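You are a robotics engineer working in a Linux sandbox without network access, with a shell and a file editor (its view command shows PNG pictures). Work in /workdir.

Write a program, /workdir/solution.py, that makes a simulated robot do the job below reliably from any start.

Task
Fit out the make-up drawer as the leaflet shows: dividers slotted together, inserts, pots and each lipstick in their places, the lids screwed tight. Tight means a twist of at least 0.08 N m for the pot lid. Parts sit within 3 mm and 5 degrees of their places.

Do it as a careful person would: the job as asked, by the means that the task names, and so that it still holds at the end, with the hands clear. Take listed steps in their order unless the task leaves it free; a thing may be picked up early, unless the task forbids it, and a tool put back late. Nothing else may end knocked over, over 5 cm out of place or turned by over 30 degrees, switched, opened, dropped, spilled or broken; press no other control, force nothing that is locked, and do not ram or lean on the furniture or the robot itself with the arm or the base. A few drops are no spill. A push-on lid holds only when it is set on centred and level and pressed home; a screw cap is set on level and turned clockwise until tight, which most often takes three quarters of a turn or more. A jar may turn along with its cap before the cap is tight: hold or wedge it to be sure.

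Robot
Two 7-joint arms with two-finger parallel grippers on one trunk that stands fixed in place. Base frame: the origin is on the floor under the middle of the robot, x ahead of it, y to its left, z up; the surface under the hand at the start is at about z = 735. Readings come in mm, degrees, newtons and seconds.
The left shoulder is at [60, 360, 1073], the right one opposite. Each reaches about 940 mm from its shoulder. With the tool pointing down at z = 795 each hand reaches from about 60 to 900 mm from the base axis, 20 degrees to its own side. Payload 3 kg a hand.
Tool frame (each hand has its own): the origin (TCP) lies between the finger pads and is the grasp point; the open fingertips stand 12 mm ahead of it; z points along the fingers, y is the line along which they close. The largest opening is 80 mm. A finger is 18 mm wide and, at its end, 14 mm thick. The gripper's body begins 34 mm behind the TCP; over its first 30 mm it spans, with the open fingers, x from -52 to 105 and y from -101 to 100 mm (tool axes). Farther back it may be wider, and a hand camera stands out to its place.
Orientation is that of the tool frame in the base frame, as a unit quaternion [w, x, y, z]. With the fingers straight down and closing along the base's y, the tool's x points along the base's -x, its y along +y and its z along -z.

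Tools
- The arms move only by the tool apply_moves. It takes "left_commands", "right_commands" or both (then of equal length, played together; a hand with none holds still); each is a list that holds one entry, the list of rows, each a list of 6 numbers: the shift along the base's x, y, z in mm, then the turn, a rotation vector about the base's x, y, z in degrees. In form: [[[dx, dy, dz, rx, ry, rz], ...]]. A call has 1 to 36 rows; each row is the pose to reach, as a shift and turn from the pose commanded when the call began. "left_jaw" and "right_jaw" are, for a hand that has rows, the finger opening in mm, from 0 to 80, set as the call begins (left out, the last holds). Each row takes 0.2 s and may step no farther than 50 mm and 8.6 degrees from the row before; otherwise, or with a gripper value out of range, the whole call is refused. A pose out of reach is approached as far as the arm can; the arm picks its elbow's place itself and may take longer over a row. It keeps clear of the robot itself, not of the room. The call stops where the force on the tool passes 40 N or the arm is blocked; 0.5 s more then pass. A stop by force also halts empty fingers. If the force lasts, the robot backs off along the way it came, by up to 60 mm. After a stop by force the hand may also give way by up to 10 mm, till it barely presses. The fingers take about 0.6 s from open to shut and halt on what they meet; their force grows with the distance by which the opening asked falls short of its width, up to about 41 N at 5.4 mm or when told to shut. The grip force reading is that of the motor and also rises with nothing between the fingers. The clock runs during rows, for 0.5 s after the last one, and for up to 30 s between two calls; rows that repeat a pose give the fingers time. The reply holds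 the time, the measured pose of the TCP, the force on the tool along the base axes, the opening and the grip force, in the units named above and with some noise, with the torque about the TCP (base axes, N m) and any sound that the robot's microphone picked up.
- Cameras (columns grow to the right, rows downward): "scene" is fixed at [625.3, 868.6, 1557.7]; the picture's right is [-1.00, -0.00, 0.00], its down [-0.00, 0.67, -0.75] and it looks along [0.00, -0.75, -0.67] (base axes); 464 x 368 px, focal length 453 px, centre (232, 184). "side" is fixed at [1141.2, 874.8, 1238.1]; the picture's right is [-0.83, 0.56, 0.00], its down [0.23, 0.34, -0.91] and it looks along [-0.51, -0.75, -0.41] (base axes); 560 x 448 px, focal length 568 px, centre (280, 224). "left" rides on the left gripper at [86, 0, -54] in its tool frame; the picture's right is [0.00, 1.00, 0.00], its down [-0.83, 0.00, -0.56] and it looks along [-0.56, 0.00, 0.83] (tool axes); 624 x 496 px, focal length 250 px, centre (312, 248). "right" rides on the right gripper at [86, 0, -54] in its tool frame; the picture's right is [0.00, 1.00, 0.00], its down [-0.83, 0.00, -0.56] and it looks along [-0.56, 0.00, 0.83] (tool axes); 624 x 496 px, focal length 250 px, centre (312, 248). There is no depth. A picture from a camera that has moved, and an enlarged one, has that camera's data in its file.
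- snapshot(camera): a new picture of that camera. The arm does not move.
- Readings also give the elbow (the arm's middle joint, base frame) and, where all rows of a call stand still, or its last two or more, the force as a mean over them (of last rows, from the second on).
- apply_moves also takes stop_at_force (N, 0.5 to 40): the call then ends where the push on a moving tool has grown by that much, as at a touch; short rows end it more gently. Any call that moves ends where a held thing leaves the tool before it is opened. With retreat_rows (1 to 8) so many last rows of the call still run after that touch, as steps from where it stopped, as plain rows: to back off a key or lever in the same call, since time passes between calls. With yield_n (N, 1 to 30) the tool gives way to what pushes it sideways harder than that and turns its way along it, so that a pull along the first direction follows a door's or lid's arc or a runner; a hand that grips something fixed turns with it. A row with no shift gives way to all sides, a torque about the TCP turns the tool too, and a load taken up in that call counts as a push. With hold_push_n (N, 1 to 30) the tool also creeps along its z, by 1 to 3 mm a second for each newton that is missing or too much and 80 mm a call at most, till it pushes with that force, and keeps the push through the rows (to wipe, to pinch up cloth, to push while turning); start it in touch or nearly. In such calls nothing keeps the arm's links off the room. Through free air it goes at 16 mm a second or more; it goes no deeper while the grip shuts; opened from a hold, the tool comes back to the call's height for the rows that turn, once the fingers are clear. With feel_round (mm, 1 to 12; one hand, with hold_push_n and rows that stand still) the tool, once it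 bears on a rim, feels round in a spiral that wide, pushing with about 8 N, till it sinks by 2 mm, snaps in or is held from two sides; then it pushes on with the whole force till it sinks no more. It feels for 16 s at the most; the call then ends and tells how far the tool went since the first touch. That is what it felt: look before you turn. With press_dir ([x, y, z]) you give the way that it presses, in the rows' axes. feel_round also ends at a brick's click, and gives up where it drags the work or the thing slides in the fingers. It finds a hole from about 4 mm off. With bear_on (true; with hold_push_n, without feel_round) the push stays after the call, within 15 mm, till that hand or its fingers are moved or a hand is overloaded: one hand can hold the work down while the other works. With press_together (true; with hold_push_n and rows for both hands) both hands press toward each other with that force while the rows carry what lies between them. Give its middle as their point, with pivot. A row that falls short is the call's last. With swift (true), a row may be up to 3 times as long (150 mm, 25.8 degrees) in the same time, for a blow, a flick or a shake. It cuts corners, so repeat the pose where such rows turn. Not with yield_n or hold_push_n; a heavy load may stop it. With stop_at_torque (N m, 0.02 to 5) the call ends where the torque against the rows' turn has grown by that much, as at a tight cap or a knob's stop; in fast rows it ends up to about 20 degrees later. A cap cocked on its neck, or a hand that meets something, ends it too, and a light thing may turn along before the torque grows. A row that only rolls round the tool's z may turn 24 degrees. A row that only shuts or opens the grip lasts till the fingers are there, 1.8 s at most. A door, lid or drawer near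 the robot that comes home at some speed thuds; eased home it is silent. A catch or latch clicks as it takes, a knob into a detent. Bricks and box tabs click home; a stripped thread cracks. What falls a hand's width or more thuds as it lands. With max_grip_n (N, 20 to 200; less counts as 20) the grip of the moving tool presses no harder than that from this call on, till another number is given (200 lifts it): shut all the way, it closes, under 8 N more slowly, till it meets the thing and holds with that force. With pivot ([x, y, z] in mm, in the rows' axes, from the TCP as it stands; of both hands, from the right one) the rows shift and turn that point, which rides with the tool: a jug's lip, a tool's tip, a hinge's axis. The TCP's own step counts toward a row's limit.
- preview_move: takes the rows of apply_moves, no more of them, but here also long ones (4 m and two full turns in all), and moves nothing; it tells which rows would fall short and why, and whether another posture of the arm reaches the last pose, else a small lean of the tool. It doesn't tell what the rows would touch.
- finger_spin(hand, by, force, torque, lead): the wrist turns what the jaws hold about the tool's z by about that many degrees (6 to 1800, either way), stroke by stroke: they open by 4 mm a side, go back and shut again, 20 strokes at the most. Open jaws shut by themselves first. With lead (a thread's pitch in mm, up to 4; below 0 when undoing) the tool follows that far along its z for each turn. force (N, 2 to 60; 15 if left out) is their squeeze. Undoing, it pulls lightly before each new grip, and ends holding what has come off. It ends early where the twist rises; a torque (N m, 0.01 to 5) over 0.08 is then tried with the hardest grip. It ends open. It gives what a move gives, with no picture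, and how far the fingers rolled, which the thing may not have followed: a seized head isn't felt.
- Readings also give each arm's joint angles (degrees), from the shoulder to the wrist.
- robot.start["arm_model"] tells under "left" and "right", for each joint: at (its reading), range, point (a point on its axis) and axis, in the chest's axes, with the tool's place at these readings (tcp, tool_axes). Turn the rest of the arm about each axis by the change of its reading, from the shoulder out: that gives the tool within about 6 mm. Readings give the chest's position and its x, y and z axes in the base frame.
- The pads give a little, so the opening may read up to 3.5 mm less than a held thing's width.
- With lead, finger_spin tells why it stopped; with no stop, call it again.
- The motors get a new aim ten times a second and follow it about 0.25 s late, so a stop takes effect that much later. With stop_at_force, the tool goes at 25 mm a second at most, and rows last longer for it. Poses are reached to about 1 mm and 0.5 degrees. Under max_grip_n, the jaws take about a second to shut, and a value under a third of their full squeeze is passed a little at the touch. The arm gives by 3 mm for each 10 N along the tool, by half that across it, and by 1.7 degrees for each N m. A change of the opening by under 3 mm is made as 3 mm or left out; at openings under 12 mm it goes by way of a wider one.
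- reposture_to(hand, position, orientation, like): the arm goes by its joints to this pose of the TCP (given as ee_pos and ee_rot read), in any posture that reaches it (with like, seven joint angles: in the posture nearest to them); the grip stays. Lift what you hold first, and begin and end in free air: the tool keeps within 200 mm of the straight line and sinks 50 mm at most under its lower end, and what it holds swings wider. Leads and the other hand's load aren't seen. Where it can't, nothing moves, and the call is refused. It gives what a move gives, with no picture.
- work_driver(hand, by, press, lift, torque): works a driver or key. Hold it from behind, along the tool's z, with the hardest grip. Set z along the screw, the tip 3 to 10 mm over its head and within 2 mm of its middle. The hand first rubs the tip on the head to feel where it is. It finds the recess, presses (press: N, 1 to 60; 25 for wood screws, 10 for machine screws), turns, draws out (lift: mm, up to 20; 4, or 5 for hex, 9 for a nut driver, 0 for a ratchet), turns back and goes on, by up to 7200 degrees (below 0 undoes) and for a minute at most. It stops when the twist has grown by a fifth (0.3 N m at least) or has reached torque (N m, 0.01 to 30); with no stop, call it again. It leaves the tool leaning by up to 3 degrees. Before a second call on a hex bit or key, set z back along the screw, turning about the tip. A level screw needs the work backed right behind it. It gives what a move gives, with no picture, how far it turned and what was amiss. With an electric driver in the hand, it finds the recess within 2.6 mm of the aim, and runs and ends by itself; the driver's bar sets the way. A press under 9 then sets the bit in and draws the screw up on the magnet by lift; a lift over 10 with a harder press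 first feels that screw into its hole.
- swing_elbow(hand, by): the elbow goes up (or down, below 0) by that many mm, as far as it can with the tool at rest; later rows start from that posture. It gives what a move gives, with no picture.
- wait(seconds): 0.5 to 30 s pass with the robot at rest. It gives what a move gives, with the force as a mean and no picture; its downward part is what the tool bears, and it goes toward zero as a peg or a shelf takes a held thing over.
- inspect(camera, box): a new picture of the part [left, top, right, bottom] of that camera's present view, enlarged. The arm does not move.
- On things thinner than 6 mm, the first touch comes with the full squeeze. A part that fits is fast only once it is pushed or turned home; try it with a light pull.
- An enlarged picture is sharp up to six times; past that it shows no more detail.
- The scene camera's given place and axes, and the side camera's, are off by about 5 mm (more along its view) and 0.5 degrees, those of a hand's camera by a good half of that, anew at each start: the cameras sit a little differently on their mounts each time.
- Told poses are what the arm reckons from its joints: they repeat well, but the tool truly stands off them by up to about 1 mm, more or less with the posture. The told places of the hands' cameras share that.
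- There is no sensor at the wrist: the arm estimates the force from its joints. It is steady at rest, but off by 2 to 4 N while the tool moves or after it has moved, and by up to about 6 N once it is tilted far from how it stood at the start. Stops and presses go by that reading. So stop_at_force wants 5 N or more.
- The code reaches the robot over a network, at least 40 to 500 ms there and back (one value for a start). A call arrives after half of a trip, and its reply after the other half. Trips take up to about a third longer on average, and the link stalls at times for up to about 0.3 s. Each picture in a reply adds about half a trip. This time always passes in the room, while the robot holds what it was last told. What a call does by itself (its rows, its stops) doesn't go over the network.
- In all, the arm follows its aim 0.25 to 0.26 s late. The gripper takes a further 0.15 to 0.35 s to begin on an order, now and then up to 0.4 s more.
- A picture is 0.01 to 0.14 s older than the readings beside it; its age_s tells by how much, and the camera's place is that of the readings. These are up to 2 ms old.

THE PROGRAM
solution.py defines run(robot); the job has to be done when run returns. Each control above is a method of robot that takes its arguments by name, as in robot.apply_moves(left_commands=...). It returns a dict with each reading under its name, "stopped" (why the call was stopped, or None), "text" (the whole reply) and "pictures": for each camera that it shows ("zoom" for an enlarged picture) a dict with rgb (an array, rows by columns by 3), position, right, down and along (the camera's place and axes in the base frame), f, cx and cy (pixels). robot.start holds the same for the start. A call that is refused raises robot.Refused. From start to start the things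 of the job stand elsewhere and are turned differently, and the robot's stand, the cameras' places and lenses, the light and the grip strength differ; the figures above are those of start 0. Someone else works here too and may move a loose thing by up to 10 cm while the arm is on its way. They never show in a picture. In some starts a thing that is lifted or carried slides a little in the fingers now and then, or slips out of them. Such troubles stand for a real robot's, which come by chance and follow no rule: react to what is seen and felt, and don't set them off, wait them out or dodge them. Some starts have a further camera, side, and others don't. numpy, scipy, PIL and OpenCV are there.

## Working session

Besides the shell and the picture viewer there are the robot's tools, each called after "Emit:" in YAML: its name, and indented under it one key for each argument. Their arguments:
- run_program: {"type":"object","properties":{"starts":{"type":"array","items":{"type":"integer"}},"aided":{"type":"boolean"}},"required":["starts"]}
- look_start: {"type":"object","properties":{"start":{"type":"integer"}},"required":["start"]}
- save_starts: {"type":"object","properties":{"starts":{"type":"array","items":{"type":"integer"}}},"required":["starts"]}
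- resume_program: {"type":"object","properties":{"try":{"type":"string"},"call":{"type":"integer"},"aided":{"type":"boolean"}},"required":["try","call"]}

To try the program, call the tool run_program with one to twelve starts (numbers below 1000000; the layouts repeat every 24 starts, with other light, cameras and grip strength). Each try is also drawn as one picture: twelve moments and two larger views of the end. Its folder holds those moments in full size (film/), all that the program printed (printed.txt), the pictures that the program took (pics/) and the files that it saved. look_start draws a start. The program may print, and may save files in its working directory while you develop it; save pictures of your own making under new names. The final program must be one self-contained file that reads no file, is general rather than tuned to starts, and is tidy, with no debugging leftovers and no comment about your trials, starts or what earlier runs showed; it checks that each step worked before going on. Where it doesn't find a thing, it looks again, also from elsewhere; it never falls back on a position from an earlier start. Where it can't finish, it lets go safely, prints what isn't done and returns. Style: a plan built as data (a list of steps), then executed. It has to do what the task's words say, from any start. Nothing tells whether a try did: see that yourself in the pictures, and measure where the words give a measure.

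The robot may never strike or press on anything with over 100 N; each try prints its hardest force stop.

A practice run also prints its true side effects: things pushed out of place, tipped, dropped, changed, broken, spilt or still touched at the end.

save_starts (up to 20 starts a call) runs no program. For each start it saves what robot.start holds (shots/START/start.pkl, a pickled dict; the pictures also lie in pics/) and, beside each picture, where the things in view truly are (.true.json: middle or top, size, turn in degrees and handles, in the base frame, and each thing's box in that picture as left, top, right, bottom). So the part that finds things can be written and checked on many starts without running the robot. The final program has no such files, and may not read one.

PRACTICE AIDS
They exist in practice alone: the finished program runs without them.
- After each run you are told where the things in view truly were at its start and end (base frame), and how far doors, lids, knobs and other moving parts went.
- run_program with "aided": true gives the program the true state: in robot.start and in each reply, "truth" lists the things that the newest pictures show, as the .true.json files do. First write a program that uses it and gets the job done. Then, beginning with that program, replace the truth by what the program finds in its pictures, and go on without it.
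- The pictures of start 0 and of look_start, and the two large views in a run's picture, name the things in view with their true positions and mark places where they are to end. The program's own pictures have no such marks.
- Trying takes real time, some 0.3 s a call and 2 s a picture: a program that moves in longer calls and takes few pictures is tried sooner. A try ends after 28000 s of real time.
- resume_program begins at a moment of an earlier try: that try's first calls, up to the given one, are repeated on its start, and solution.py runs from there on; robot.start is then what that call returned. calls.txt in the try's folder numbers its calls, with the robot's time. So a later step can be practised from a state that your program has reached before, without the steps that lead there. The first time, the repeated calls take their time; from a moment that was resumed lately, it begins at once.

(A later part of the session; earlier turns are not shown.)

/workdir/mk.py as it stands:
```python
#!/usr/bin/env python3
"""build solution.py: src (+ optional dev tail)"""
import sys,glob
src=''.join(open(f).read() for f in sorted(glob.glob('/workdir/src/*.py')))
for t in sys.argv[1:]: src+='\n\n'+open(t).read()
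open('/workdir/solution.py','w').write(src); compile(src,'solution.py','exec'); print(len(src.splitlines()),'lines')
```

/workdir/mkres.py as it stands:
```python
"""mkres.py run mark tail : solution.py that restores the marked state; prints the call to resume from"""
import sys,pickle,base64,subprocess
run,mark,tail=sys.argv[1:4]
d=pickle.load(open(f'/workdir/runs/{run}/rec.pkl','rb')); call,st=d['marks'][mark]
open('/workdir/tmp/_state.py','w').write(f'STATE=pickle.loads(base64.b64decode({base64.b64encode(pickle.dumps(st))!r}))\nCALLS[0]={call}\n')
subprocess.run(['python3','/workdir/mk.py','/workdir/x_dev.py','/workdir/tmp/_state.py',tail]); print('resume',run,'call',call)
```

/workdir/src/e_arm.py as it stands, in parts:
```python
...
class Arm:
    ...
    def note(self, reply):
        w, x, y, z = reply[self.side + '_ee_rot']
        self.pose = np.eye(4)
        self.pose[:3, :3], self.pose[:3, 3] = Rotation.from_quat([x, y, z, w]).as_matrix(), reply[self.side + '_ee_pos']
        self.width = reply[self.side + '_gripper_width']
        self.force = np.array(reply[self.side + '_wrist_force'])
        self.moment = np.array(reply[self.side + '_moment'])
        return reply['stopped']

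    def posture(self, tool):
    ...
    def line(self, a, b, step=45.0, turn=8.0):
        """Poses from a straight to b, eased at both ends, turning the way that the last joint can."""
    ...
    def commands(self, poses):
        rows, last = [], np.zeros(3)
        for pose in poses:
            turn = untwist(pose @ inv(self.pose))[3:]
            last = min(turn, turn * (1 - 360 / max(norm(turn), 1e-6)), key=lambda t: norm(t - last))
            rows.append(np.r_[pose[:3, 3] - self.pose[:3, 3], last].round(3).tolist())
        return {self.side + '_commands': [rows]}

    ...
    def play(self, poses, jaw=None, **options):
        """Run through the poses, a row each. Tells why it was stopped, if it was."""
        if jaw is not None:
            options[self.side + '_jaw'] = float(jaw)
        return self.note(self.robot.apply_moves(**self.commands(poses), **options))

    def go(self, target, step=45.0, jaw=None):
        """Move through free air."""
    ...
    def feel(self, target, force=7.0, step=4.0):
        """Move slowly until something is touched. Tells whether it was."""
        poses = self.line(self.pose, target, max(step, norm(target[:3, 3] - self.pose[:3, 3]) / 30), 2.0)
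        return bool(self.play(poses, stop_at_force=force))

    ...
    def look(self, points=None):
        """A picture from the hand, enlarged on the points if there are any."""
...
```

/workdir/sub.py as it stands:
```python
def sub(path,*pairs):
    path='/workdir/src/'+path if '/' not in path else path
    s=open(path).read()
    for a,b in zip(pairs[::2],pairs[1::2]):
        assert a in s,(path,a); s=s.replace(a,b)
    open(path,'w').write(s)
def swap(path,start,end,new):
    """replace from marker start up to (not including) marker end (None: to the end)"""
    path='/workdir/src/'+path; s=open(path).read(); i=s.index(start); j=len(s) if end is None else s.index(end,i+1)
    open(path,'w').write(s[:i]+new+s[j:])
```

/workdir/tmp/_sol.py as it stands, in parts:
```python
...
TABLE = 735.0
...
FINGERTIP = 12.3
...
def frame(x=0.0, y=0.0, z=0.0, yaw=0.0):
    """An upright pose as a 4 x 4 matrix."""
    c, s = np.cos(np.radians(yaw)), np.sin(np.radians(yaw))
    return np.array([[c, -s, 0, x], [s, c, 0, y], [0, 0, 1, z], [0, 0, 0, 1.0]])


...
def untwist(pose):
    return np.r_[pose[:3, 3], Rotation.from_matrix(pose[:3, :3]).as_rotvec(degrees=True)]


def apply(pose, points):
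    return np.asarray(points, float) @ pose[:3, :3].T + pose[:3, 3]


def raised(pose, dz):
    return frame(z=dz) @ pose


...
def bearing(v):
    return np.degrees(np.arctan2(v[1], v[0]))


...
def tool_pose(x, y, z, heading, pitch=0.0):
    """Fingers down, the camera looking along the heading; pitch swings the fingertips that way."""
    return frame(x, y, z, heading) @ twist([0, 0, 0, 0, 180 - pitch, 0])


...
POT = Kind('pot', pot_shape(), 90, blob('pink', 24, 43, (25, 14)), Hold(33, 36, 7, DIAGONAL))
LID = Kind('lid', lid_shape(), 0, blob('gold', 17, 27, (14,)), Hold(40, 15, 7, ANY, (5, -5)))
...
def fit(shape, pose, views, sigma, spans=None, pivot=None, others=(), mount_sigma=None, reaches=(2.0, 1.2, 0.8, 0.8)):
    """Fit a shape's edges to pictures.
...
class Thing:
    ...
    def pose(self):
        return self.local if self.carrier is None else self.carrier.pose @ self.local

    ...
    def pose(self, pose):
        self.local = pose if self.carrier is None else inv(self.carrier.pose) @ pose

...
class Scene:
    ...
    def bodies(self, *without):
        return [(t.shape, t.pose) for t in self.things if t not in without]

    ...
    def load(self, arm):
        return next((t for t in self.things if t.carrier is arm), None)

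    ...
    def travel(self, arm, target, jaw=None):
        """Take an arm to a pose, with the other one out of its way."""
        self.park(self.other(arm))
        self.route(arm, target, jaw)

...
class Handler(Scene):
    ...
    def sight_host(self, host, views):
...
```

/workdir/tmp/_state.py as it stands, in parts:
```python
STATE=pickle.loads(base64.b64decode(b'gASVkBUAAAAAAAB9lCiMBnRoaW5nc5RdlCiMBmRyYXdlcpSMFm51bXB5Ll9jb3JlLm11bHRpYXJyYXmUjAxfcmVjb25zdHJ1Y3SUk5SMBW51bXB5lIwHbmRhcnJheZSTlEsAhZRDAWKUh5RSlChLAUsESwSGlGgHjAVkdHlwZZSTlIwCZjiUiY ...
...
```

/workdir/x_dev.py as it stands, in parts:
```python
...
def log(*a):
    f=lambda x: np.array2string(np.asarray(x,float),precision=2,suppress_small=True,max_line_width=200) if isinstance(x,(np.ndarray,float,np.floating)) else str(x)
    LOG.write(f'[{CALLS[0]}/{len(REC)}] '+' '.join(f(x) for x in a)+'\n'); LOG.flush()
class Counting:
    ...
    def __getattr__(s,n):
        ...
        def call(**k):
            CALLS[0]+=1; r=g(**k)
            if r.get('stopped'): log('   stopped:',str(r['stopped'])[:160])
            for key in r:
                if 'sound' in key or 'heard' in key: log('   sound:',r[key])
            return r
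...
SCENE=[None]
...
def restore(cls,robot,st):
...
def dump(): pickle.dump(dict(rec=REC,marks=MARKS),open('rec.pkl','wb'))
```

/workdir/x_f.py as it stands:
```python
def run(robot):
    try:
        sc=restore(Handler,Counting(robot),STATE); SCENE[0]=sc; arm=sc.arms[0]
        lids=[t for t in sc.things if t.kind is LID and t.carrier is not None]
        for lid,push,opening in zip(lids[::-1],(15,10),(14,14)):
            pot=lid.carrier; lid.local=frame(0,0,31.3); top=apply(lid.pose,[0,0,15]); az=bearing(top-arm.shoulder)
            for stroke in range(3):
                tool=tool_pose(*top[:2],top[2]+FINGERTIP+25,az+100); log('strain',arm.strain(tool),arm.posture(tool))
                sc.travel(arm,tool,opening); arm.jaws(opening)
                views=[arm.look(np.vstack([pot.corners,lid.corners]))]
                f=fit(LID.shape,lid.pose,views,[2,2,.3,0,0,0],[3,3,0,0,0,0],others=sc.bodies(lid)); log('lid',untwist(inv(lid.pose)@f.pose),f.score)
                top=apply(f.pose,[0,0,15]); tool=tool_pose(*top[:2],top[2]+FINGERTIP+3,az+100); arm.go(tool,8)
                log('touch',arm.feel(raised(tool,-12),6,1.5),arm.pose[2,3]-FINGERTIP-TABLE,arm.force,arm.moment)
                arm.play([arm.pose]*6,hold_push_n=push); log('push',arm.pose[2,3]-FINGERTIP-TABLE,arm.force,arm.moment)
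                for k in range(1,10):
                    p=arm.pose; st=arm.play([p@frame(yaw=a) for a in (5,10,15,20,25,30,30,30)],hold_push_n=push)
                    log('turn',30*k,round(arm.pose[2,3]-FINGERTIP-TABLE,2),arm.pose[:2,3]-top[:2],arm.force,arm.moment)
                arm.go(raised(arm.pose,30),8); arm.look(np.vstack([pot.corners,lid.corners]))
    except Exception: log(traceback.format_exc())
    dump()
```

Emit:
resume_program:
  try: "021_start12"
  call: 633

```text
start 12: the program ran to its end; ended at 949 s after 127 calls; force stops 0; side effects: none; picture: runs/023_start12/film.png
truly, at the start (base frame, mm): make-up drawer middle [543.0, 454.0, 769.0], turned 80.0 degrees; long divider middle [567.0, 836.0, 759.0], turned 11.0 degrees; long divider middle [574.0, 801.0, 759.0], turned 11.0 degrees; short divider middle [580.0, 767.0, 759.0], turned 11.0 degrees; short divider middle [587.0, 733.0, 759.0], turned 11.0 degrees; short divider middle [594.0, 698.0, 759.0], turned 11.0 degrees; lipstick stand middle [665.0, 230.0, 755.0], turned 143.0 degrees; ring pad middle [552.0, 246.0, 755.0], turned -90.0 degrees; pin caddy middle [463.0, 238.0, 754.0], turned -85.0 degrees; red lipstick middle [337.0, 285.0, 760.0], turned -148.0 degrees; orange lipstick middle [371.0, 103.0, 760.0], turned -83.0 degrees; black lipstick middle [412.0, 120.0, 760.0], turned -177.0 degrees; blue lipstick middle [308.0, 396.0, 760.0], turned -113.0 degrees; square pot middle [373.0, 184.0, 753.0], turned -80.0 degrees; square pot middle [468.0, 154.0, 753.0], turned -99.0 degrees; square pot middle [544.0, 172.0, 753.0], turned -92.0 degrees
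truly, at the end (base frame, mm): make-up drawer middle [543.0, 453.0, 769.0], turned 80.0 degrees; long divider middle [554.0, 452.0, 755.0], turned -100.0 degrees; long divider middle [492.0, 463.0, 755.0], turned -100.0 degrees; short divider middle [534.0, 520.0, 755.0], turned -10.0 degrees; short divider middle [523.0, 457.0, 755.0], turned -10.0 degrees; short divider middle [512.0, 395.0, 755.0], turned -10.0 degrees; lipstick stand middle [454.0, 438.0, 761.0], turned 79.0 degrees; ring pad middle [529.0, 488.0, 761.0], turned -100.0 degrees; pin caddy middle [581.0, 415.0, 760.0], turned -99.0 degrees; red lipstick middle [465.0, 422.0, 772.0], turned -100.0 degrees; orange lipstick middle [470.0, 448.0, 772.0], turned -11.0 degrees; black lipstick middle [438.0, 428.0, 778.0], turned -101.0 degrees; blue lipstick middle [308.0, 396.0, 760.0], turned -113.0 degrees; square pot middle [602.0, 541.0, 759.0], turned -10.0 degrees; square pot middle [476.0, 563.0, 759.0], turned -9.0 degrees; square pot middle [446.0, 374.0, 759.0], turned -101.0 degrees
```

```bash
cd /workdir && cut -c1-170 runs/023_start12/log.txt | grep -v "stopped in row"
```

```text
[637/0] strain 2.6 (np.float64(299.4686107577355), np.float64(2.220341060600511), np.float64(100.0))
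[641/1] lid [-1.47 -0.97 -0.13 -0.    0.    0.  ] 0.99
[643/1] touch True 51. [-0.6  0.9  2.5] [-0.14  0.   -0.01]
[644/1] push 51.1 [-0.4  0.2 15.7] [-0.1   0.19  0.04]
[645/1] turn 30 50.9 [-0.14  0.02] [-1.6 -0.5 14.3] [-0.24  0.2  -0.06]
[646/1] turn 60 50.7 [-0.24  0.12] [-4.8  0.3 15.7] [-0.12  0.03 -0.04]
[647/1] turn 90 50.6 [-0.24  0.22] [-0.8  2.4 16. ] [ 0.    0.09 -0.13]
[648/1] turn 120 50.6 [0.06 0.22] [ 1.7  1.  16. ] [-0.2   0.21  0.07]
[649/1] turn 150 50.5 [0.06 0.12] [ 1.3  1.1 17.3] [-0.28  0.21  0.  ]
[650/1] turn 180 50.3 [-0.14  0.12] [-0.6  2.7 17.3] [-0.12  0.27 -0.06]
[651/1] turn 210 50.2 [-0.24 -0.08] [-0.3  0.4 13.7] [-0.28  0.16  0.04]
[652/1] turn 240 50.1 [-0.34 -0.08] [-1.9  1.7 13.6] [-0.01  0.28  0.06]
[653/1] turn 270 49.6 [0.06 0.02] [-1.8  2.  17.4] [-0.06  0.23 -0.04]
[656/2] strain 2.62 (np.float64(300.12204591479235), np.float64(1.975629221901963), np.float64(100.24471183869855))
[662/3] lid [-2.31 -1.82 -0.23 -0.    0.    0.  ] 0.82
[664/3] touch True 49.6 [0.9 0.7 3.2] [-0.14  0.17  0.07]
[665/3] push 49.5 [-2.4  0.8 15.4] [-0.14  0.27  0.07]
[666/3] turn 30 49.3 [-0.43  0.49] [-2.8  1.3 15.7] [-0.06  0.21  0.08]
[667/3] turn 60 49.3 [0.67 0.59] [-0.9  2.7 14.7] [-0.34  0.01  0.03]
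[668/3] turn 90 49.2 [0.77 0.09] [-0.4  1.3 14.9] [-0.38  0.16 -0.06]
[669/3] turn 120 49. [ 0.77 -0.51] [-0.4  0.  12.3] [-0.4   0.35 -0.06]
[670/3] turn 150 48.8 [ 0.57 -0.71] [-1.  -0.1 15.2] [-0.29  0.16 -0.09]
[671/3] turn 180 48.7 [-0.23 -0.71] [-0.4 -0.2 13.1] [-0.14  0.24  0.02]
[672/3] turn 210 48.5 [-0.43 -0.41] [-2.3  1.2 13.3] [-0.14  0.32  0.04]
[673/3] turn 240 48.4 [-0.53 -0.71] [-3.4  2.4 17.5] [-0.2   0.17  0.04]
[674/3] turn 270 48.3 [-0.23 -0.51] [-0.2  1.7 16.4] [-0.25  0.23 -0.05]
[677/4] strain 2.64 (np.float64(300.78527782359066), np.float64(1.8283304480075744), np.float64(100.39201061259291))
[683/5] lid [-2.89 -2.59 -0.13  0.   -0.    0.  ] 0.67
[685/5] touch True 48.3 [0.7 0.6 3.2] [-0.11  0.3   0.18]
[686/5] push 48.2 [-1.2 -1.1 14. ] [-0.14  0.33  0.17]
[687/5] turn 30 48. [-0.69 -0.31] [-2.4  1.8 15.4] [-0.21  0.38 -0.02]
[688/5] turn 60 47.9 [-0.39 -0.11] [-2.1  1.3 12.7] [-0.09  0.2  -0.03]
[689/5] turn 90 47.7 [-1.09  0.19] [-1.1  0.4 12.9] [-0.05  0.35  0.09]
[690/5] turn 120 47.6 [-0.29 -0.41] [-3.6  1.3 16.6] [-0.13  0.29 -0.08]
[691/5] turn 150 47.4 [-0.59 -0.51] [-2.   1.5 16.4] [-0.12  0.32 -0.01]
[692/5] turn 180 47.4 [-0.89 -0.21] [-4.3 -1.1 16.1] [-0.06  0.21  0.14]
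[693/5] turn 210 47.2 [ 0.41 -0.51] [ 1.7  0.3 14.7] [-0.12  0.28 -0.04]
[694/5] turn 240 47.2 [-0.19 -0.81] [-1.3 -0.5 16. ] [-0.07  0.08  0.06]
[695/5] turn 270 47.2 [ 0.31 -1.01] [-1.4  0.5 15.6] [-0.03  0.17  0.06]
[698/6] strain 2.6 (np.float64(423.5749272559307), np.float64(-0.8439698576386454), np.float64(100.0))
[704/7] lid [-1.53 -0.08  0.03 -0.    0.    0.  ] 0.94
[706/7] touch True 51.4 [-0.6  1.   2.1] [-0.12 -0.04  0.02]
[707/7] push 51.2 [-1.6  3.  10.8] [-0.17 -0.02  0.02]
[708/7] turn 30 51.1 [ 1.22 -0.87] [0.3 2.4 9.3] [-0.28  0.16 -0.03]
[709/7] turn 60 51. [ 1.62 -0.67] [1.3 1.6 9.2] [-0.33  0.12 -0.03]
[710/7] turn 90 50.9 [ 1.22 -0.87] [ 0.4 -1.6  9.2] [-0.29  0.2  -0.08]
[711/7] turn 120 50.8 [ 1.12 -1.37] [ 0.9 -0.1 11.1] [-0.36  0.24  0.01]
[712/7] turn 150 50.6 [ 1.02 -1.07] [-1.2  2.1 10.5] [-0.38  0.26 -0.05]
[713/7] turn 180 50.3 [ 0.72 -1.17] [-0.8  1.1  9.5] [-0.32  0.33  0.02]
[714/7] turn 210 50.1 [ 0.62 -1.37] [-0.7  0.7 10.8] [-0.08  0.29  0.06]
[715/7] turn 240 50. [-0.18 -0.67] [-0.9  1.1 11. ] [-0.14  0.19 -0.01]
[716/7] turn 270 50. [ 0.52 -0.97] [ 0.   0.9 11. ] [-0.19  0.14 -0.01]
[719/8] strain 2.62 (np.float64(423.4050250788449), np.float64(-1.0156359953338547), np.float64(100.17166613769524))
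[725/9] lid [-0.22 -0.83 -0.2  -0.    0.    0.  ] 0.96
[727/9] touch True 49.9 [-0.1  1.   3.8] [-0.18 -0.11  0.15]
[728/9] push 49.9 [-2.3  1.2 10.9] [-0.2  -0.04  0.15]
[729/9] turn 30 49.6 [1.05 0.27] [ 0.9 -0.6 10.3] [-0.1   0.18  0.04]
[730/9] turn 60 49.4 [1.15 0.17] [-0.4 -0.7 11.1] [-0.07  0.02  0.06]
[731/9] turn 90 49.3 [ 1.35 -0.23] [0.8 0.8 9. ] [-0.16  0.24  0.  ]
[732/9] turn 120 49.2 [ 0.65 -0.23] [-0.5  0.2 10.6] [-0.34  0.32  0.02]
[733/9] turn 150 49.3 [-0.05 -0.23] [-0.4  0.1  9.5] [-0.27  0.14  0.04]
[734/9] turn 180 49.1 [ 0.55 -0.33] [-0.4 -0.3  7.6] [-0.23  0.22  0.13]
[735/9] turn 210 48.8 [-0.15 -0.13] [-2.3  1.3 12.2] [-0.21  0.3   0.08]
[736/9] turn 240 48.7 [ 0.05 -0.53] [-1.4  0.7  9.8] [-0.25  0.28  0.  ]
[737/9] turn 270 48.5 [-0.25 -0.23] [-0.6  0.4  8.9] [-0.27  0.14 -0.04]
[739/10] strain 2.6 (np.float64(424.3783843445662), np.float64(-0.8832116573696518), np.float64(100.03924179973103))
[745/11] lid [-1.21 -2.98  0.14  0.   -0.    0.  ] 0.82
[747/11] touch True 48.6 [0.  0.7 1.9] [-0.12  0.06  0.01]
[748/11] push 48.5 [-1.9 -0.6 11. ] [-0.21  0.12  0.03]
[749/11] turn 30 48.4 [ 0.81 -0.78] [-1.2 -0.7 10.6] [-0.32  0.24  0.02]
[750/11] turn 60 48.3 [ 0.71 -0.68] [-0.5 -0.5  9.1] [-0.18  0.03  0.02]
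[751/11] turn 90 48.2 [ 0.01 -0.88] [-0.7  1.9 11.5] [-0.21  0.32  0.01]
[752/11] turn 120 48.1 [ 0.11 -1.28] [-1.8 -0.9 11.7] [-0.2   0.26 -0.05]
[753/11] turn 150 47.7 [ 0.21 -1.18] [-0.6 -0.4 11.1] [-0.15  0.32 -0.02]
[754/11] turn 180 47.5 [ 0.01 -0.98] [-1.7 -1.4  9.2] [-0.26  0.13  0.02]
[755/11] turn 210 47.5 [-0.29 -1.48] [ 0.5 -0.1  8. ] [-0.18  0.23  0.08]
[756/11] turn 240 47.3 [ 0.31 -0.68] [-2.4  1.5  9.7] [-0.09  0.19 -0.03]
[757/11] turn 270 47.2 [-0.29 -1.38] [-2.1  0.8  9.8] [-0.23  0.15 -0.01]
```

```bash
cd /workdir && python3 - <<'E'
import pickle
d=pickle.load(open('runs/021_start12/rec.pkl','rb'))
E
sed -i 's/lid.local=frame(0,0,31.3)/lid.local=frame(0,0,26.3)/; s/range(3):/range(2):/; s/(15,10),(14,14)/(15,25),(14,14)/' x_f.py
python3 - <<'E'
s=open('/workdir/x_f.py').read()
s=s.replace("lid.local=frame(0,0,26.3);","lid.local=frame(0,0,26.3); log('TEXT',robot.wait(seconds=.5)['text'][:0]);")
s=s.replace("arm.go(raised(arm.pose,30),8); arm.look(np.vstack([pot.corners,lid.corners]))","arm.go(raised(arm.pose,40),8); V=[arm.look(),arm.look(np.vstack([pot.corners,lid.corners]))]; sc.sight_host(sc.drawer,V); f=fit(POT.shape,pot.pose,V,[2,2,.3,0,0,4],[3,3,0,0,0,8],others=sc.bodies(pot)); log('pot',untwist(inv(pot.pose)@f.pose),f.score,f.count)")
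s=s.replace("log('TEXT',robot.wait(seconds=.5)['text'][:0]);","")
open('/workdir/x_f.py','w').write(s)
s=open('/workdir/x_dev.py').read()
s=s.replace("            return r\n","            s.last=r\n            for line in str(r['text'] if isinstance(r,dict) else '').splitlines():\n                if any(w in line.lower() for w in ('sound','heard','microphone','crack','thud','click')): log('   TEXT:',line[:200])\n            return r\n")
s=s.replace("            if r.get('stopped')","            if not isinstance(r,dict): return r\n            if r.get('stopped')")
open('/workdir/x_dev.py','w').write(s)
E
grep -n "preview" src/e_arm.py; sed -n 6,22p x_dev.py; python3 mkres.py 021_start12 put3 x_f.py; tail -2 runs/023_start12/calls.txt
```

```text
72:        return 'every row is in reach' in self.robot.preview_move(**self.commands(poses[:36]))
class Counting:
    def __init__(s,r): s._r=r; s.start=r.start; s.Refused=r.Refused
    def __getattr__(s,n):
        g=getattr(s._r,n)
        def call(**k):
            CALLS[0]+=1; r=g(**k)
            if not isinstance(r,dict): return r
            if r.get('stopped'): log('   stopped:',str(r['stopped'])[:160])
            for key in r:
                if 'sound' in key or 'heard' in key: log('   sound:',r[key])
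            s.last=r
            for line in str(r['text'] if isinstance(r,dict) else '').splitlines():
                if any(w in line.lower() for w in ('sound','heard','microphone','crack','thud','click')): log('   TEXT:',line[:200])
            return r
        return call
SCENE=[None]
def state_of(sc):
1287 lines
resume 021_start12 call 633
759 949.2 s apply_moves
760 949.2 s inspect
```

```bash
cd /workdir && sed -i "s/        lids=\[t for t/        r=robot.preview_move(left_commands=[[[0,0,1,0,0,0]]]); log(type(r),type(r).__mro__,repr(r)[:300])\n        lids=[t for t/" x_f.py && python3 mkres.py 021_start12 put3 x_f.py
```

```text
1288 lines
resume 021_start12 call 633
```

Emit:
resume_program:
  try: "023_start12"
  call: 760

```text
start 12: the program ran to its end; ended at 1113 s after 91 calls; force stops 0; side effects: none; picture: runs/024_start12/film.png
truly, at the start (base frame, mm): make-up drawer middle [543.0, 454.0, 769.0], turned 80.0 degrees; long divider middle [567.0, 836.0, 759.0], turned 11.0 degrees; long divider middle [574.0, 801.0, 759.0], turned 11.0 degrees; short divider middle [580.0, 767.0, 759.0], turned 11.0 degrees; short divider middle [587.0, 733.0, 759.0], turned 11.0 degrees; short divider middle [594.0, 698.0, 759.0], turned 11.0 degrees; lipstick stand middle [665.0, 230.0, 755.0], turned 143.0 degrees; ring pad middle [552.0, 246.0, 755.0], turned -90.0 degrees; pin caddy middle [463.0, 238.0, 754.0], turned -85.0 degrees; red lipstick middle [337.0, 285.0, 760.0], turned -148.0 degrees; orange lipstick middle [371.0, 103.0, 760.0], turned -83.0 degrees; black lipstick middle [412.0, 120.0, 760.0], turned -177.0 degrees; blue lipstick middle [308.0, 396.0, 760.0], turned -113.0 degrees; square pot middle [373.0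, 184.0, 753.0], turned -80.0 degrees; square pot middle [468.0, 154.0, 753.0], turned -99.0 degrees; square pot middle [544.0, 172.0, 753.0], turned -92.0 degrees
truly, at the end (base frame, mm): make-up drawer middle [542.0, 464.0, 769.0], turned 78.0 degrees; long divider middle [553.0, 462.0, 755.0], turned -102.0 degrees; long divider middle [491.0, 475.0, 755.0], turned -102.0 degrees; short divider middle [535.0, 531.0, 755.0], turned -12.0 degrees; short divider middle [522.0, 468.0, 755.0], turned -12.0 degrees; short divider middle [509.0, 406.0, 755.0], turned -12.0 degrees; lipstick stand middle [454.0, 450.0, 761.0], turned 78.0 degrees; ring pad middle [529.0, 498.0, 761.0], turned -101.0 degrees; pin caddy middle [579.0, 424.0, 760.0], turned -101.0 degrees; red lipstick middle [464.0, 434.0, 772.0], turned -102.0 degrees; orange lipstick middle [469.0, 460.0, 772.0], turned -13.0 degrees; black lipstick middle [437.0, 441.0, 778.0], turned -102.0 degrees; blue lipstick middle [308.0, 396.0, 760.0], turned -113.0 degrees; square pot middle [604.0, 550.0, 759.0], turned -11.0 degrees; square pot middle [478.0, 574.0, 759.0], turned -11.0 degrees; square pot middle [438.0, 390.0, 759.0], turned -102.0 degrees
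```

```bash
cd /workdir && cut -c1-400 runs/024_start12/log.txt | grep -v "stopped in row"
```

```text
[637/0] <class 'dict'> (<class 'dict'>, <class 'object'>) {'stopped': None, 'text': 'every row is in reach', 'every row is in reach': '', 'pictures': {}}
[637/0] strain 2.6 (np.float64(300.1811341911651), np.float64(2.217271680771704), np.float64(99.99999999999994))
[643/1] lid [ 0.59 -1.75  0.26  0.   -0.    0.  ] 0.97
[645/1] touch True 47.1 [0.2 1.2 2.7] [-0.23  0.11  0.17]
[646/1] push 47. [-3.7  2.7 16. ] [-0.35  0.16  0.17]
[647/1] turn 30 47. [ 1.55 -1.56] [ 1.7 -1.7 16.1] [-0.19  0.22  0.04]
[648/1] turn 60 47. [ 1.85 -0.66] [ 2.7 -0.5 13.4] [-0.21  0.13  0.01]
[649/1] turn 90 47. [ 2.35 -1.16] [ 2.   0.9 13.2] [-0.4   0.    0.08]
[650/1] turn 120 47.2 [ 1.55 -1.16] [ 3.8 -1.7 14.1] [-0.31  0.24  0.06]
[651/1] turn 150 47.1 [ 0.95 -1.46] [ 3.  -1.5 13.1] [-0.46  0.23  0.2 ]
[652/1] turn 180 47.2 [ 0.75 -2.16] [ 0.  -3.2 17. ] [-0.37  0.33  0.06]
[653/1] turn 210 47.3 [-0.05 -1.96] [-1.8 -2.4 17. ] [-0.2   0.52  0.04]
[654/1] turn 240 47.3 [ 0.05 -2.16] [-0.6 -3.  16.6] [-0.16  0.35  0.13]
[655/1] turn 270 47.2 [-0.05 -1.66] [-1.8 -0.8 16.3] [-0.1   0.38  0.05]
[659/3] host [ 1.07  1.18  0.07 -0.14 -0.06 -0.75] 0.85 624
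[659/3] pot [ 3.07 -1.47  0.01 -0.   -0.   -0.22] 0.78 40
[659/3] strain 2.6 (np.float64(301.95673409920533), np.float64(2.248059171965933), np.float64(99.96921250880575))
[664/4] lid [ 2.96  2.75  0.13 -0.    0.   -0.  ] 0.96
[666/4] touch True 47.2 [0.4 1.1 2.4] [-0.21  0.05  0.04]
[667/4] push 46.9 [-2.7  0.8 14.7] [-0.13  0.25  0.09]
[668/4] turn 30 47.1 [ 1.08 -0.96] [-1.6 -2.2 17.8] [-0.28  0.09  0.04]
[669/4] turn 60 47.1 [ 0.88 -0.56] [-2.5 -1.6 15.2] [-0.29  0.19 -0.03]
[670/4] turn 90 47.1 [ 0.98 -0.66] [ 2.1 -1.7 14.5] [-0.31  0.3   0.03]
[671/4] turn 120 47.1 [ 1.78 -0.86] [ 2.4 -1.9 16. ] [-0.33  0.19  0.02]
[672/4] turn 150 47.2 [ 1.08 -1.26] [ 1.1 -2.2 14. ] [-0.26  0.17  0.08]
[673/4] turn 180 47.1 [ 0.08 -0.76] [ 0.3 -3.2 13.7] [-0.32  0.16  0.21]
[674/4] turn 210 47.1 [ 0.48 -1.36] [ 0.  -2.7 16.9] [-0.25  0.41  0.16]
[675/4] turn 240 47.2 [ 0.48 -0.96] [-1.6  0.6 16.3] [-0.24  0.1   0.06]
[676/4] turn 270 47.2 [-0.02 -0.76] [-1.1 -0.4 15.5] [-0.23  0.03  0.02]
[680/6] host [ 0.35  0.05  0.17 -0.19 -0.06 -0.15] 0.84 610
[680/6] pot [ 3.01 -1.75  0.   -0.   -0.    0.18] 0.62 42
[680/6] strain 2.6 (np.float64(421.2887218199765), np.float64(-0.7519518077024451), np.float64(100.0))
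[685/7] lid [ 3.55 -2.6   0.23  0.   -0.   -0.  ] 0.98
[687/7] touch True 47.4 [0.  1.8 2.5] [-0.3   0.08  0.13]
[688/7] push 47.2 [-6.6  3.1 25.5] [-0.27  0.33  0.14]
[689/7] turn 30 47.2 [ 2.36 -1.54] [-1.4 -1.3 24.9] [-0.43  0.27  0.13]
[690/7] turn 60 47.2 [ 3.06 -1.64] [ 1.8 -1.7 25.2] [-0.4   0.35  0.15]
[691/7] turn 90 47.3 [ 3.56 -2.04] [ 5.  -2.5 25.4] [-0.41  0.19  0.  ]
[692/7] turn 120 47.2 [ 4.86 -2.94] [ 5.4 -5.5 26.3] [-0.6   0.24  0.05]
[693/7] turn 150 47.3 [ 3.06 -4.44] [ 2.5 -4.8 25.6] [-0.46  0.48  0.19]
[694/7] turn 180 47.2 [ 1.76 -4.74] [ 0.1 -7.9 23.8] [-0.42  0.44  0.16]
[695/7] turn 210 47.4 [ 1.36 -4.84] [ 0.3 -6.9 23.9] [-0.25  0.61  0.33]
[696/7] turn 240 47.3 [ 0.86 -4.04] [-1.3 -6.3 25.8] [-0.12  0.6   0.27]
[697/7] turn 270 47. [ 1.06 -3.44] [-0.9 -6.  22.8] [0.09 0.23 0.16]
[701/9] host [ 3.93  1.7  -0.2  -0.1   0.   -0.79] 0.5 736
[701/9] pot [-2.2   3.01  0.02  0.    0.   -2.9 ] 0.38 68
[701/9] strain 2.57 (np.float64(424.4412519355308), np.float64(-0.4108816010747669), np.float64(99.65892979337235))
[707/10] lid [-2.48 -2.3   0.03 -0.   -0.   -0.  ] 0.44
[709/10] touch True 47.2 [-0.1  2.2  3.1] [-0.27  0.05  0.13]
[710/10] push 47.1 [-5.   2.  25.2] [-0.22  0.2   0.14]
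[711/10] turn 30 46.9 [ 1.77 -2.57] [-2.5 -1.6 26.5] [-0.5   0.49  0.01]
[712/10] turn 60 46.8 [ 1.97 -2.17] [-0.8 -0.9 23.9] [-0.19  0.33  0.1 ]
[713/10] turn 90 46.9 [ 2.27 -0.47] [-1.   0.1 23.9] [0.   0.14 0.06]
[714/10] turn 120 46.9 [ 2.17 -0.67] [-1.9  1.9 25.4] [-0.43  0.03  0.07]
[715/10] turn 150 47.2 [ 3.37 -0.87] [-0.1  0.3 27.1] [-0.4   0.06 -0.02]
[716/10] turn 180 47.2 [ 3.57 -1.97] [ 2.4 -1.9 24.5] [-0.21  0.05  0.03]
[717/10] turn 210 47.1 [ 3.07 -2.57] [ 2.8 -2.2 24.2] [-0.32  0.3   0.09]
[718/10] turn 240 46.8 [ 1.97 -1.97] [ 1.1 -1.6 25.6] [-0.09  0.37  0.04]
[719/10] turn 270 46.8 [ 1.57 -1.27] [-0.2  0.6 24.4] [-0.03  0.27  0.22]
[723/12] host [-0.06 -0.35  0.22 -0.15  0.14  0.1 ] 0.53 828
[723/12] pot [-2.28  3.01  0.02  0.   -0.   -3.69] 0.4 94
```

```bash
cd /workdir && python3 - <<'E'
from sub import *
sub('e_arm.py',"self.robot.preview_move(**self.commands(poses[:36]))","self.robot.preview_move(**self.commands(poses[:36]))['text']")
E
cat > x_g.py <<'E'
def run(robot):
    try:
        sc=restore(Handler,Counting(robot),STATE); SCENE[0]=sc; arm=sc.arms[0]
        lids=[t for t in sc.things if t.kind is LID and t.carrier is not None]
        arm.look(); log('TRUTH',[(t['name'],t.get('centre')) for t in sc.robot.last.get('truth',[])])
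        arm.look(lids[0].corners); log('TRUTH',sc.robot.last.get('truth')); log(sc.robot.last['text']); log(list(sc.robot.last))
        r=sc.robot.wait(seconds=.5); log(r['text']); log(list(r))
    except Exception: log(traceback.format_exc())
    dump()
E
python3 mkres.py 021_start12 put3 x_g.py
```

```text
1276 lines
resume 021_start12 call 633
```

Emit:
resume_program:
  try: "023_start12"
  call: 760
  aided: true

```text
start 12: the program ran to its end; ended at 953 s after 7 calls; force stops 0; side effects: none; picture: runs/025_start12/film.png
truly, at the start (base frame, mm): make-up drawer middle [543.0, 454.0, 769.0], turned 80.0 degrees; long divider middle [567.0, 836.0, 759.0], turned 11.0 degrees; long divider middle [574.0, 801.0, 759.0], turned 11.0 degrees; short divider middle [580.0, 767.0, 759.0], turned 11.0 degrees; short divider middle [587.0, 733.0, 759.0], turned 11.0 degrees; short divider middle [594.0, 698.0, 759.0], turned 11.0 degrees; lipstick stand middle [665.0, 230.0, 755.0], turned 143.0 degrees; ring pad middle [552.0, 246.0, 755.0], turned -90.0 degrees; pin caddy middle [463.0, 238.0, 754.0], turned -85.0 degrees; red lipstick middle [337.0, 285.0, 760.0], turned -148.0 degrees; orange lipstick middle [371.0, 103.0, 760.0], turned -83.0 degrees; black lipstick middle [412.0, 120.0, 760.0], turned -177.0 degrees; blue lipstick middle [308.0, 396.0, 760.0], turned -113.0 degrees; square pot middle [373.0, 184.0, 753.0], turned -80.0 degrees; square pot middle [468.0, 154.0, 753.0], turned -99.0 degrees; square pot middle [544.0, 172.0, 753.0], turned -92.0 degrees
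truly, at the end (base frame, mm): make-up drawer middle [543.0, 453.0, 769.0], turned 80.0 degrees; long divider middle [554.0, 452.0, 755.0], turned -100.0 degrees; long divider middle [492.0, 463.0, 755.0], turned -100.0 degrees; short divider middle [534.0, 520.0, 755.0], turned -10.0 degrees; short divider middle [523.0, 457.0, 755.0], turned -10.0 degrees; short divider middle [512.0, 395.0, 755.0], turned -10.0 degrees; lipstick stand middle [454.0, 438.0, 761.0], turned 79.0 degrees; ring pad middle [529.0, 488.0, 761.0], turned -100.0 degrees; pin caddy middle [581.0, 415.0, 760.0], turned -99.0 degrees; red lipstick middle [465.0, 422.0, 772.0], turned -100.0 degrees; orange lipstick middle [470.0, 448.0, 772.0], turned -11.0 degrees; black lipstick middle [438.0, 428.0, 778.0], turned -101.0 degrees; blue lipstick middle [308.0, 396.0, 760.0], turned -113.0 degrees; square pot middle [602.0, 541.0, 759.0], turned -10.0 degrees; square pot middle [476.0, 563.0, 759.0], turned -9.0 degrees; square pot middle [446.0, 374.0, 759.0], turned -101.0 degrees
```

```bash
cd /workdir && cut -c1-1800 runs/025_start12/log.txt | grep -v "stopped in row"
```

```text
[638/1] TRUTH [('make-up drawer', [543.0, 453.0, 769.0]), ('long divider', [554.0, 452.0, 755.0]), ('long divider', [492.0, 463.0, 755.0]), ('short divider', [534.0, 520.0, 755.0]), ('short divider', [523.0, 457.0, 755.0]), ('short divider', [512.0, 395.0, 755.0]), ('lipstick stand', [454.0, 438.0, 761.0]), ('ring pad', [529.0, 488.0, 761.0]), ('pin caddy', [581.0, 415.0, 760.0]), ('red lipstick', [465.0, 422.0, 772.0]), ('orange lipstick', [470.0, 448.0, 772.0]), ('black lipstick', [438.0, 428.0, 778.0]), ('blue lipstick', [308.0, 396.0, 760.0]), ('square pot', [602.0, 541.0, 759.0]), ('square pot', [476.0,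 563.0, 759.0]), ('square pot', [446.0, 374.0, 759.0])]
[639/2] TRUTH [{'name': 'make-up drawer', 'centre': [543.0, 453.0, 769.0], 'size': [296.0, 254.0, 68.0], 'yaw': 80.0, 'tilt': 0, 'foot_top_z': [735.0, 803.0]}, {'name': 'long divider', 'centre': [554.0, 452.0, 755.0], 'size': [259.0, 4.0, 28.0], 'yaw': -100.0, 'tilt': 0, 'foot_top_z': [741.0, 769.0]}, {'name': 'long divider', 'centre': [492.0, 463.0, 755.0], 'size': [259.0, 4.0, 28.0], 'yaw': -100.0, 'tilt': 0, 'foot_top_z': [741.0, 769.0]}, {'name': 'short divider', 'centre': [534.0, 520.0, 755.0], 'size': [195.0, 4.0, 28.0], 'yaw': -10.0, 'tilt': 0, 'foot_top_z': [741.0, 769.0]}, {'name': 'short divider', 'centre': [523.0, 457.0, 755.0], 'size': [195.0, 4.0, 28.0], 'yaw': -10.0, 'tilt': 0, 'foot_top_z': [741.0, 769.0]}, {'name': 'short divider', 'centre': [512.0, 395.0, 755.0], 'size': [195.0, 4.0, 28.0], 'yaw': -10.0, 'tilt': 0, 'foot_top_z': [741.0, 769.0]}, {'name': 'lipstick stand', 'centre': [454.0, 438.0, 761.0], 'size': [57.0, 57.0, 40.0], 'yaw': 79.0, 'tilt': 0, 'foot_top_z': [741.0, 781.0]}, {'name': 'ring pad', 'centre': [529.0, 488.0, 761.0], 'size': [57.0, 57.0, 40.0], 'yaw': -100.0, 'tilt': 0, 'foot_top_z': [741.0, 780.0]}, {'name': 'pin caddy', 'centre': [581.0, 415.0, 760.0], 'size': [57.0, 57.0, 38.0], 'yaw': -99.0, 'tilt': 0, 'foot_top_z': [741.0, 779.0]}, {'name': 'red lipstick', 'centre': [465.0, 422.0, 772.0], 'size': [17.0, 17.0, 50.0], 'yaw': -100.0, 'tilt': 0, 'foot_top_z': [747.0, 797.0]}, {'name': 'orange lipstick', 'centre': [470.0, 448.0, 772.0], 'size': [17.0, 17.0, 50.0], 'yaw': -11.0, 'tilt': 0, 'foot_top_z': [747.0, 797.0]}, {'name': 'black lipstick', 'centre': [438.0, 428.0, 778.0], 'size': [17.0, 17.0, 50.0], 'yaw': -101.0, 'tilt': 0, 'foot_top_z': [753.0, 803.0]}, {'name': 'blue lipstick',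 'centre': [308.0, 396.0, 760.0], 'size': [17.
[639/2] 5.77 times; it has an f, cx and cy of its own
[639/2] ['stopped', 'text', '5.77 times; it has an f, cx and cy of its own', 'truth', 'pictures']
[640/2] time: 952.8
left_ee_pos: [571.9, 349.1, 824.7]
left_ee_rot: [0.003, 0.997, 0.079, 0.006]
left_wrist_force: [-0.2, 1.7, 1.0]
left_mean force: [-0.24, 1.75, 1.09]
left_moment: [-0.21, -0.01, -0.09]
left_gripper_width: 14.4
left_grip_force: 0.0
left_joint angles: [-58.1, 36.1, 55.4, 131.5, -52.0, 37.4, -134.5]
left_elbow: [236.0, 514.2, 1300.9]
right_ee_pos: [345.6, -525.1, 1100.3]
right_ee_rot: [-0.003, -0.003, 1.0, -0.001]
right_wrist_force: [0.5, 0.2, -0.3]
right_mean force: [0.33, 0.28, -0.4]
right_moment: [-0.06, 0.08, -0.12]
right_gripper_width: 80.0
right_grip_force: 0.0
right_joint angles: [-18.7, -41.8, -9.7, 151.6, -7.1, 70.2, -23.9]
right_elbow: [-86.1, -325.0, 1362.7]
chest position: [0.1, 0.1, 1072.9]
chest axes: [[1.0, 0.0, 0.0], [0.0, 1.0, 0.0], [0.0, 0.0, 1.0]]
[640/2] ['stopped', 'text', 'time', 'left_ee_pos', 'left_ee_rot', 'left_wrist_force', 'left_mean force', 'left_moment', 'left_gripper_width', 'left_grip_force', 'left_joint angles', 'left_elbow', 'right_ee_pos', 'right_ee_rot', 'right_wrist_force', 'right_mean force', 'right_moment', 'right_gripper_width', 'right_grip_force', 'right_joint angles', 'right_elbow', 'chest position', 'chest axes', 'truth', 'pictures']
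```

```bash
cd /workdir && cat > x_f.py <<'E'
def run(robot):
    try:
        sc=restore(Handler,Counting(robot),STATE); SCENE[0]=sc; arm=sc.arms[0]
        lids=[t for t in sc.things if t.kind is LID and t.carrier is not None]
        lid=lids[0]; pot=lid.carrier; lid.local=frame(0,0,26.1)
        def turn(push,tq,step=5,total=40):
            p=arm.pose; o=dict(hold_push_n=push) if push else {}
            st=arm.play([p@frame(yaw=a) for a in np.arange(step,total+.1,step)],stop_at_torque=tq,**o)
            log('turn',push,tq,step,'STOP' if st else '-',round(untwist(inv(p)@arm.pose)[5],1),round(arm.pose[2,3]-FINGERTIP-TABLE,2),arm.force,arm.moment)
        for push,opening,air in ((15,22,1),(25,22,0)):
            top=apply(lid.pose,[0,0,15]); az=bearing(top-arm.shoulder)
            tool=tool_pose(*top[:2],top[2]+FINGERTIP+25,az+100); sc.travel(arm,tool,opening)
            if air:
                for tq in (.05,.08,.1,.12,.15,.2): turn(0,tq)
                arm.go(tool)
            views=[arm.look(np.vstack([pot.corners,lid.corners]))]
            f=fit(LID.shape,lid.pose,views,[2,2,.3,0,0,0],[5,5,0,0,0,0],others=sc.bodies(lid)); log('lid',untwist(inv(lid.pose)@f.pose),f.score); lid.pose=f.pose
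            top=apply(f.pose,[0,0,15]); tool=tool_pose(*top[:2],top[2]+FINGERTIP+3,az+100); arm.go(tool,8)
            log('touch',arm.feel(raised(tool,-12),6,1.5),arm.pose[2,3]-FINGERTIP-TABLE,arm.force,arm.moment)
            arm.play([arm.pose]*6,hold_push_n=push); log('push',arm.pose[2,3]-FINGERTIP-TABLE,arm.force,arm.moment)
            for tq in (.1,.15,.2,.25,.3,.4,.5):
                turn(push,tq,5,30)
                arm.go(raised(arm.pose,3),8); arm.go(tool,8); arm.feel(raised(tool,-12),6,1.5); arm.play([arm.pose]*6,hold_push_n=push)
            arm.go(raised(arm.pose,40),8); V=[arm.look(),arm.look(np.vstack([pot.corners,lid.corners]))]; sc.sight_host(sc.drawer,V); f=fit(POT.shape,pot.pose,V,[2,2,.3,0,0,4],[3,3,0,0,0,8],others=sc.bodies(pot)); log('pot',untwist(inv(pot.pose)@f.pose),f.score,f.count)
    except Exception: log(traceback.format_exc())
    dump()
E
python3 mkres.py 021_start12 put3 x_f.py
```

```text
1293 lines
resume 021_start12 call 633
```

Emit:
resume_program:
  try: "023_start12"
  call: 760

```text
start 12: the program ran to its end; ended at 1022 s after 43 calls; force stops 0; side effects: pot lid is still touched; picture: runs/026_start12/film.png
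truly, at the start (base frame, mm): make-up drawer middle [543.0, 454.0, 769.0], turned 80.0 degrees; long divider middle [567.0, 836.0, 759.0], turned 11.0 degrees; long divider middle [574.0, 801.0, 759.0], turned 11.0 degrees; short divider middle [580.0, 767.0, 759.0], turned 11.0 degrees; short divider middle [587.0, 733.0, 759.0], turned 11.0 degrees; short divider middle [594.0, 698.0, 759.0], turned 11.0 degrees; lipstick stand middle [665.0, 230.0, 755.0], turned 143.0 degrees; ring pad middle [552.0, 246.0, 755.0], turned -90.0 degrees; pin caddy middle [463.0, 238.0, 754.0], turned -85.0 degrees; red lipstick middle [337.0, 285.0, 760.0], turned -148.0 degrees; orange lipstick middle [371.0, 103.0, 760.0], turned -83.0 degrees; black lipstick middle [412.0, 120.0, 760.0], turned -177.0 degrees; blue lipstick middle [308.0, 396.0, 760.0], turned -113.0 degrees; square pot middle [373.0, 184.0, 753.0], turned -80.0 degrees; square pot middle [468.0, 154.0, 753.0], turned -99.0 degrees; square pot middle [544.0, 172.0, 753.0], turned -92.0 degrees
truly, at the end (base frame, mm): make-up drawer middle [543.0, 453.0, 769.0], turned 80.0 degrees; long divider middle [554.0, 452.0, 755.0], turned -100.0 degrees; long divider middle [492.0, 463.0, 755.0], turned -100.0 degrees; short divider middle [534.0, 520.0, 755.0], turned -10.0 degrees; short divider middle [523.0, 457.0, 755.0], turned -10.0 degrees; short divider middle [512.0, 395.0, 755.0], turned -10.0 degrees; lipstick stand middle [454.0, 438.0, 761.0], turned 79.0 degrees; ring pad middle [529.0, 488.0, 761.0], turned -100.0 degrees; pin caddy middle [581.0, 415.0, 760.0], turned -99.0 degrees; red lipstick middle [465.0, 422.0, 772.0], turned -100.0 degrees; orange lipstick middle [470.0, 448.0, 772.0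], turned -11.0 degrees; black lipstick middle [438.0, 428.0, 778.0], turned -101.0 degrees; blue lipstick middle [308.0, 396.0, 760.0], turned -113.0 degrees; square pot middle [602.0, 541.0, 759.0], turned -10.0 degrees; square pot middle [476.0, 563.0, 759.0], turned -9.0 degrees; square pot middle [446.0, 374.0, 759.0], turned -101.0 degrees
```

```bash
cd /workdir && cut -c1-200 runs/026_start12/log.txt | grep -v "stopped in row"; grep -m2 -i "torque" runs/026_start12/log.txt
```

```text
[642/0] turn 0 0.05 5 STOP 7.1 72.1 [0.3 1.9 1.9] [-0.29  0.06  0.09]
[643/0] turn 0 0.08 5 - 40.2 71.7 [1.  0.5 2.6] [-0.07  0.19  0.01]
[644/0] turn 0 0.1 5 STOP 20.5 72.1 [0.  1.4 1.4] [-0.08 -0.04  0.11]
[645/0] turn 0 0.12 5 - 40. 71.8 [0.  2.7 2.4] [-0.27  0.08  0.07]
[646/0] turn 0 0.15 5 - 40.3 72.6 [-0.4  1.   1.9] [-0.1   0.06  0.04]
[647/0] turn 0 0.2 5 - 39.7 72.3 [0.1 1.2 1.2] [-0.13  0.1  -0.06]
[650/1] lid [ 3.74 -2.48  0.29 -0.   -0.    0.  ] 0.92
[652/1] touch True 47.2 [-0.5  2.3  3. ] [-0.36 -0.01  0.14]
[653/1] push 47.1 [-4.7  2.7 14.5] [-0.42  0.16  0.13]
[654/1] turn 15 0.1 5 STOP 13.5 47.2 [0.1 1.6 3.5] [-0.22  0.27  0.22]
[659/1] turn 15 0.15 5 STOP 3.9 46.9 [-0.3  1.5  2.9] [-0.12  0.18  0.02]
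[664/1] turn 15 0.2 5 STOP 26.7 47.2 [0.  1.3 2.3] [-0.14  0.09  0.06]
[669/1] turn 15 0.25 5 - 29.9 47.1 [-2.9  0.7 15.7] [-0.26  0.21  0.13]
[674/1] turn 15 0.3 5 - 29.7 47.2 [-1.  -1.2 17. ] [-0.17  0.22  0.19]
[676/1] Traceback (most recent call last):
  File "solution.py", line 1290, in run
    arm.go(raised(arm.pose,3),8); arm.go(tool,8); arm.feel(raised(tool,-12),6,1.5); arm.play([arm.pose]*6,hold_push_n=push)
    ~~~~~~^^^^^^^^^^^^^^^^^^^^^^
  File "solution.py", line 783, in go
    raise Trouble(f'the {self.side} arm fell short')
<run_path>.Trouble: the left arm fell short

[642/0]    stopped: stopped in row 3 (left hand): the torque grew by the amount asked; the commanded pose is now the measured one
[644/0]    stopped: stopped in row 6 (left hand): the torque grew by the amount asked; the commanded pose is now the measured one
```

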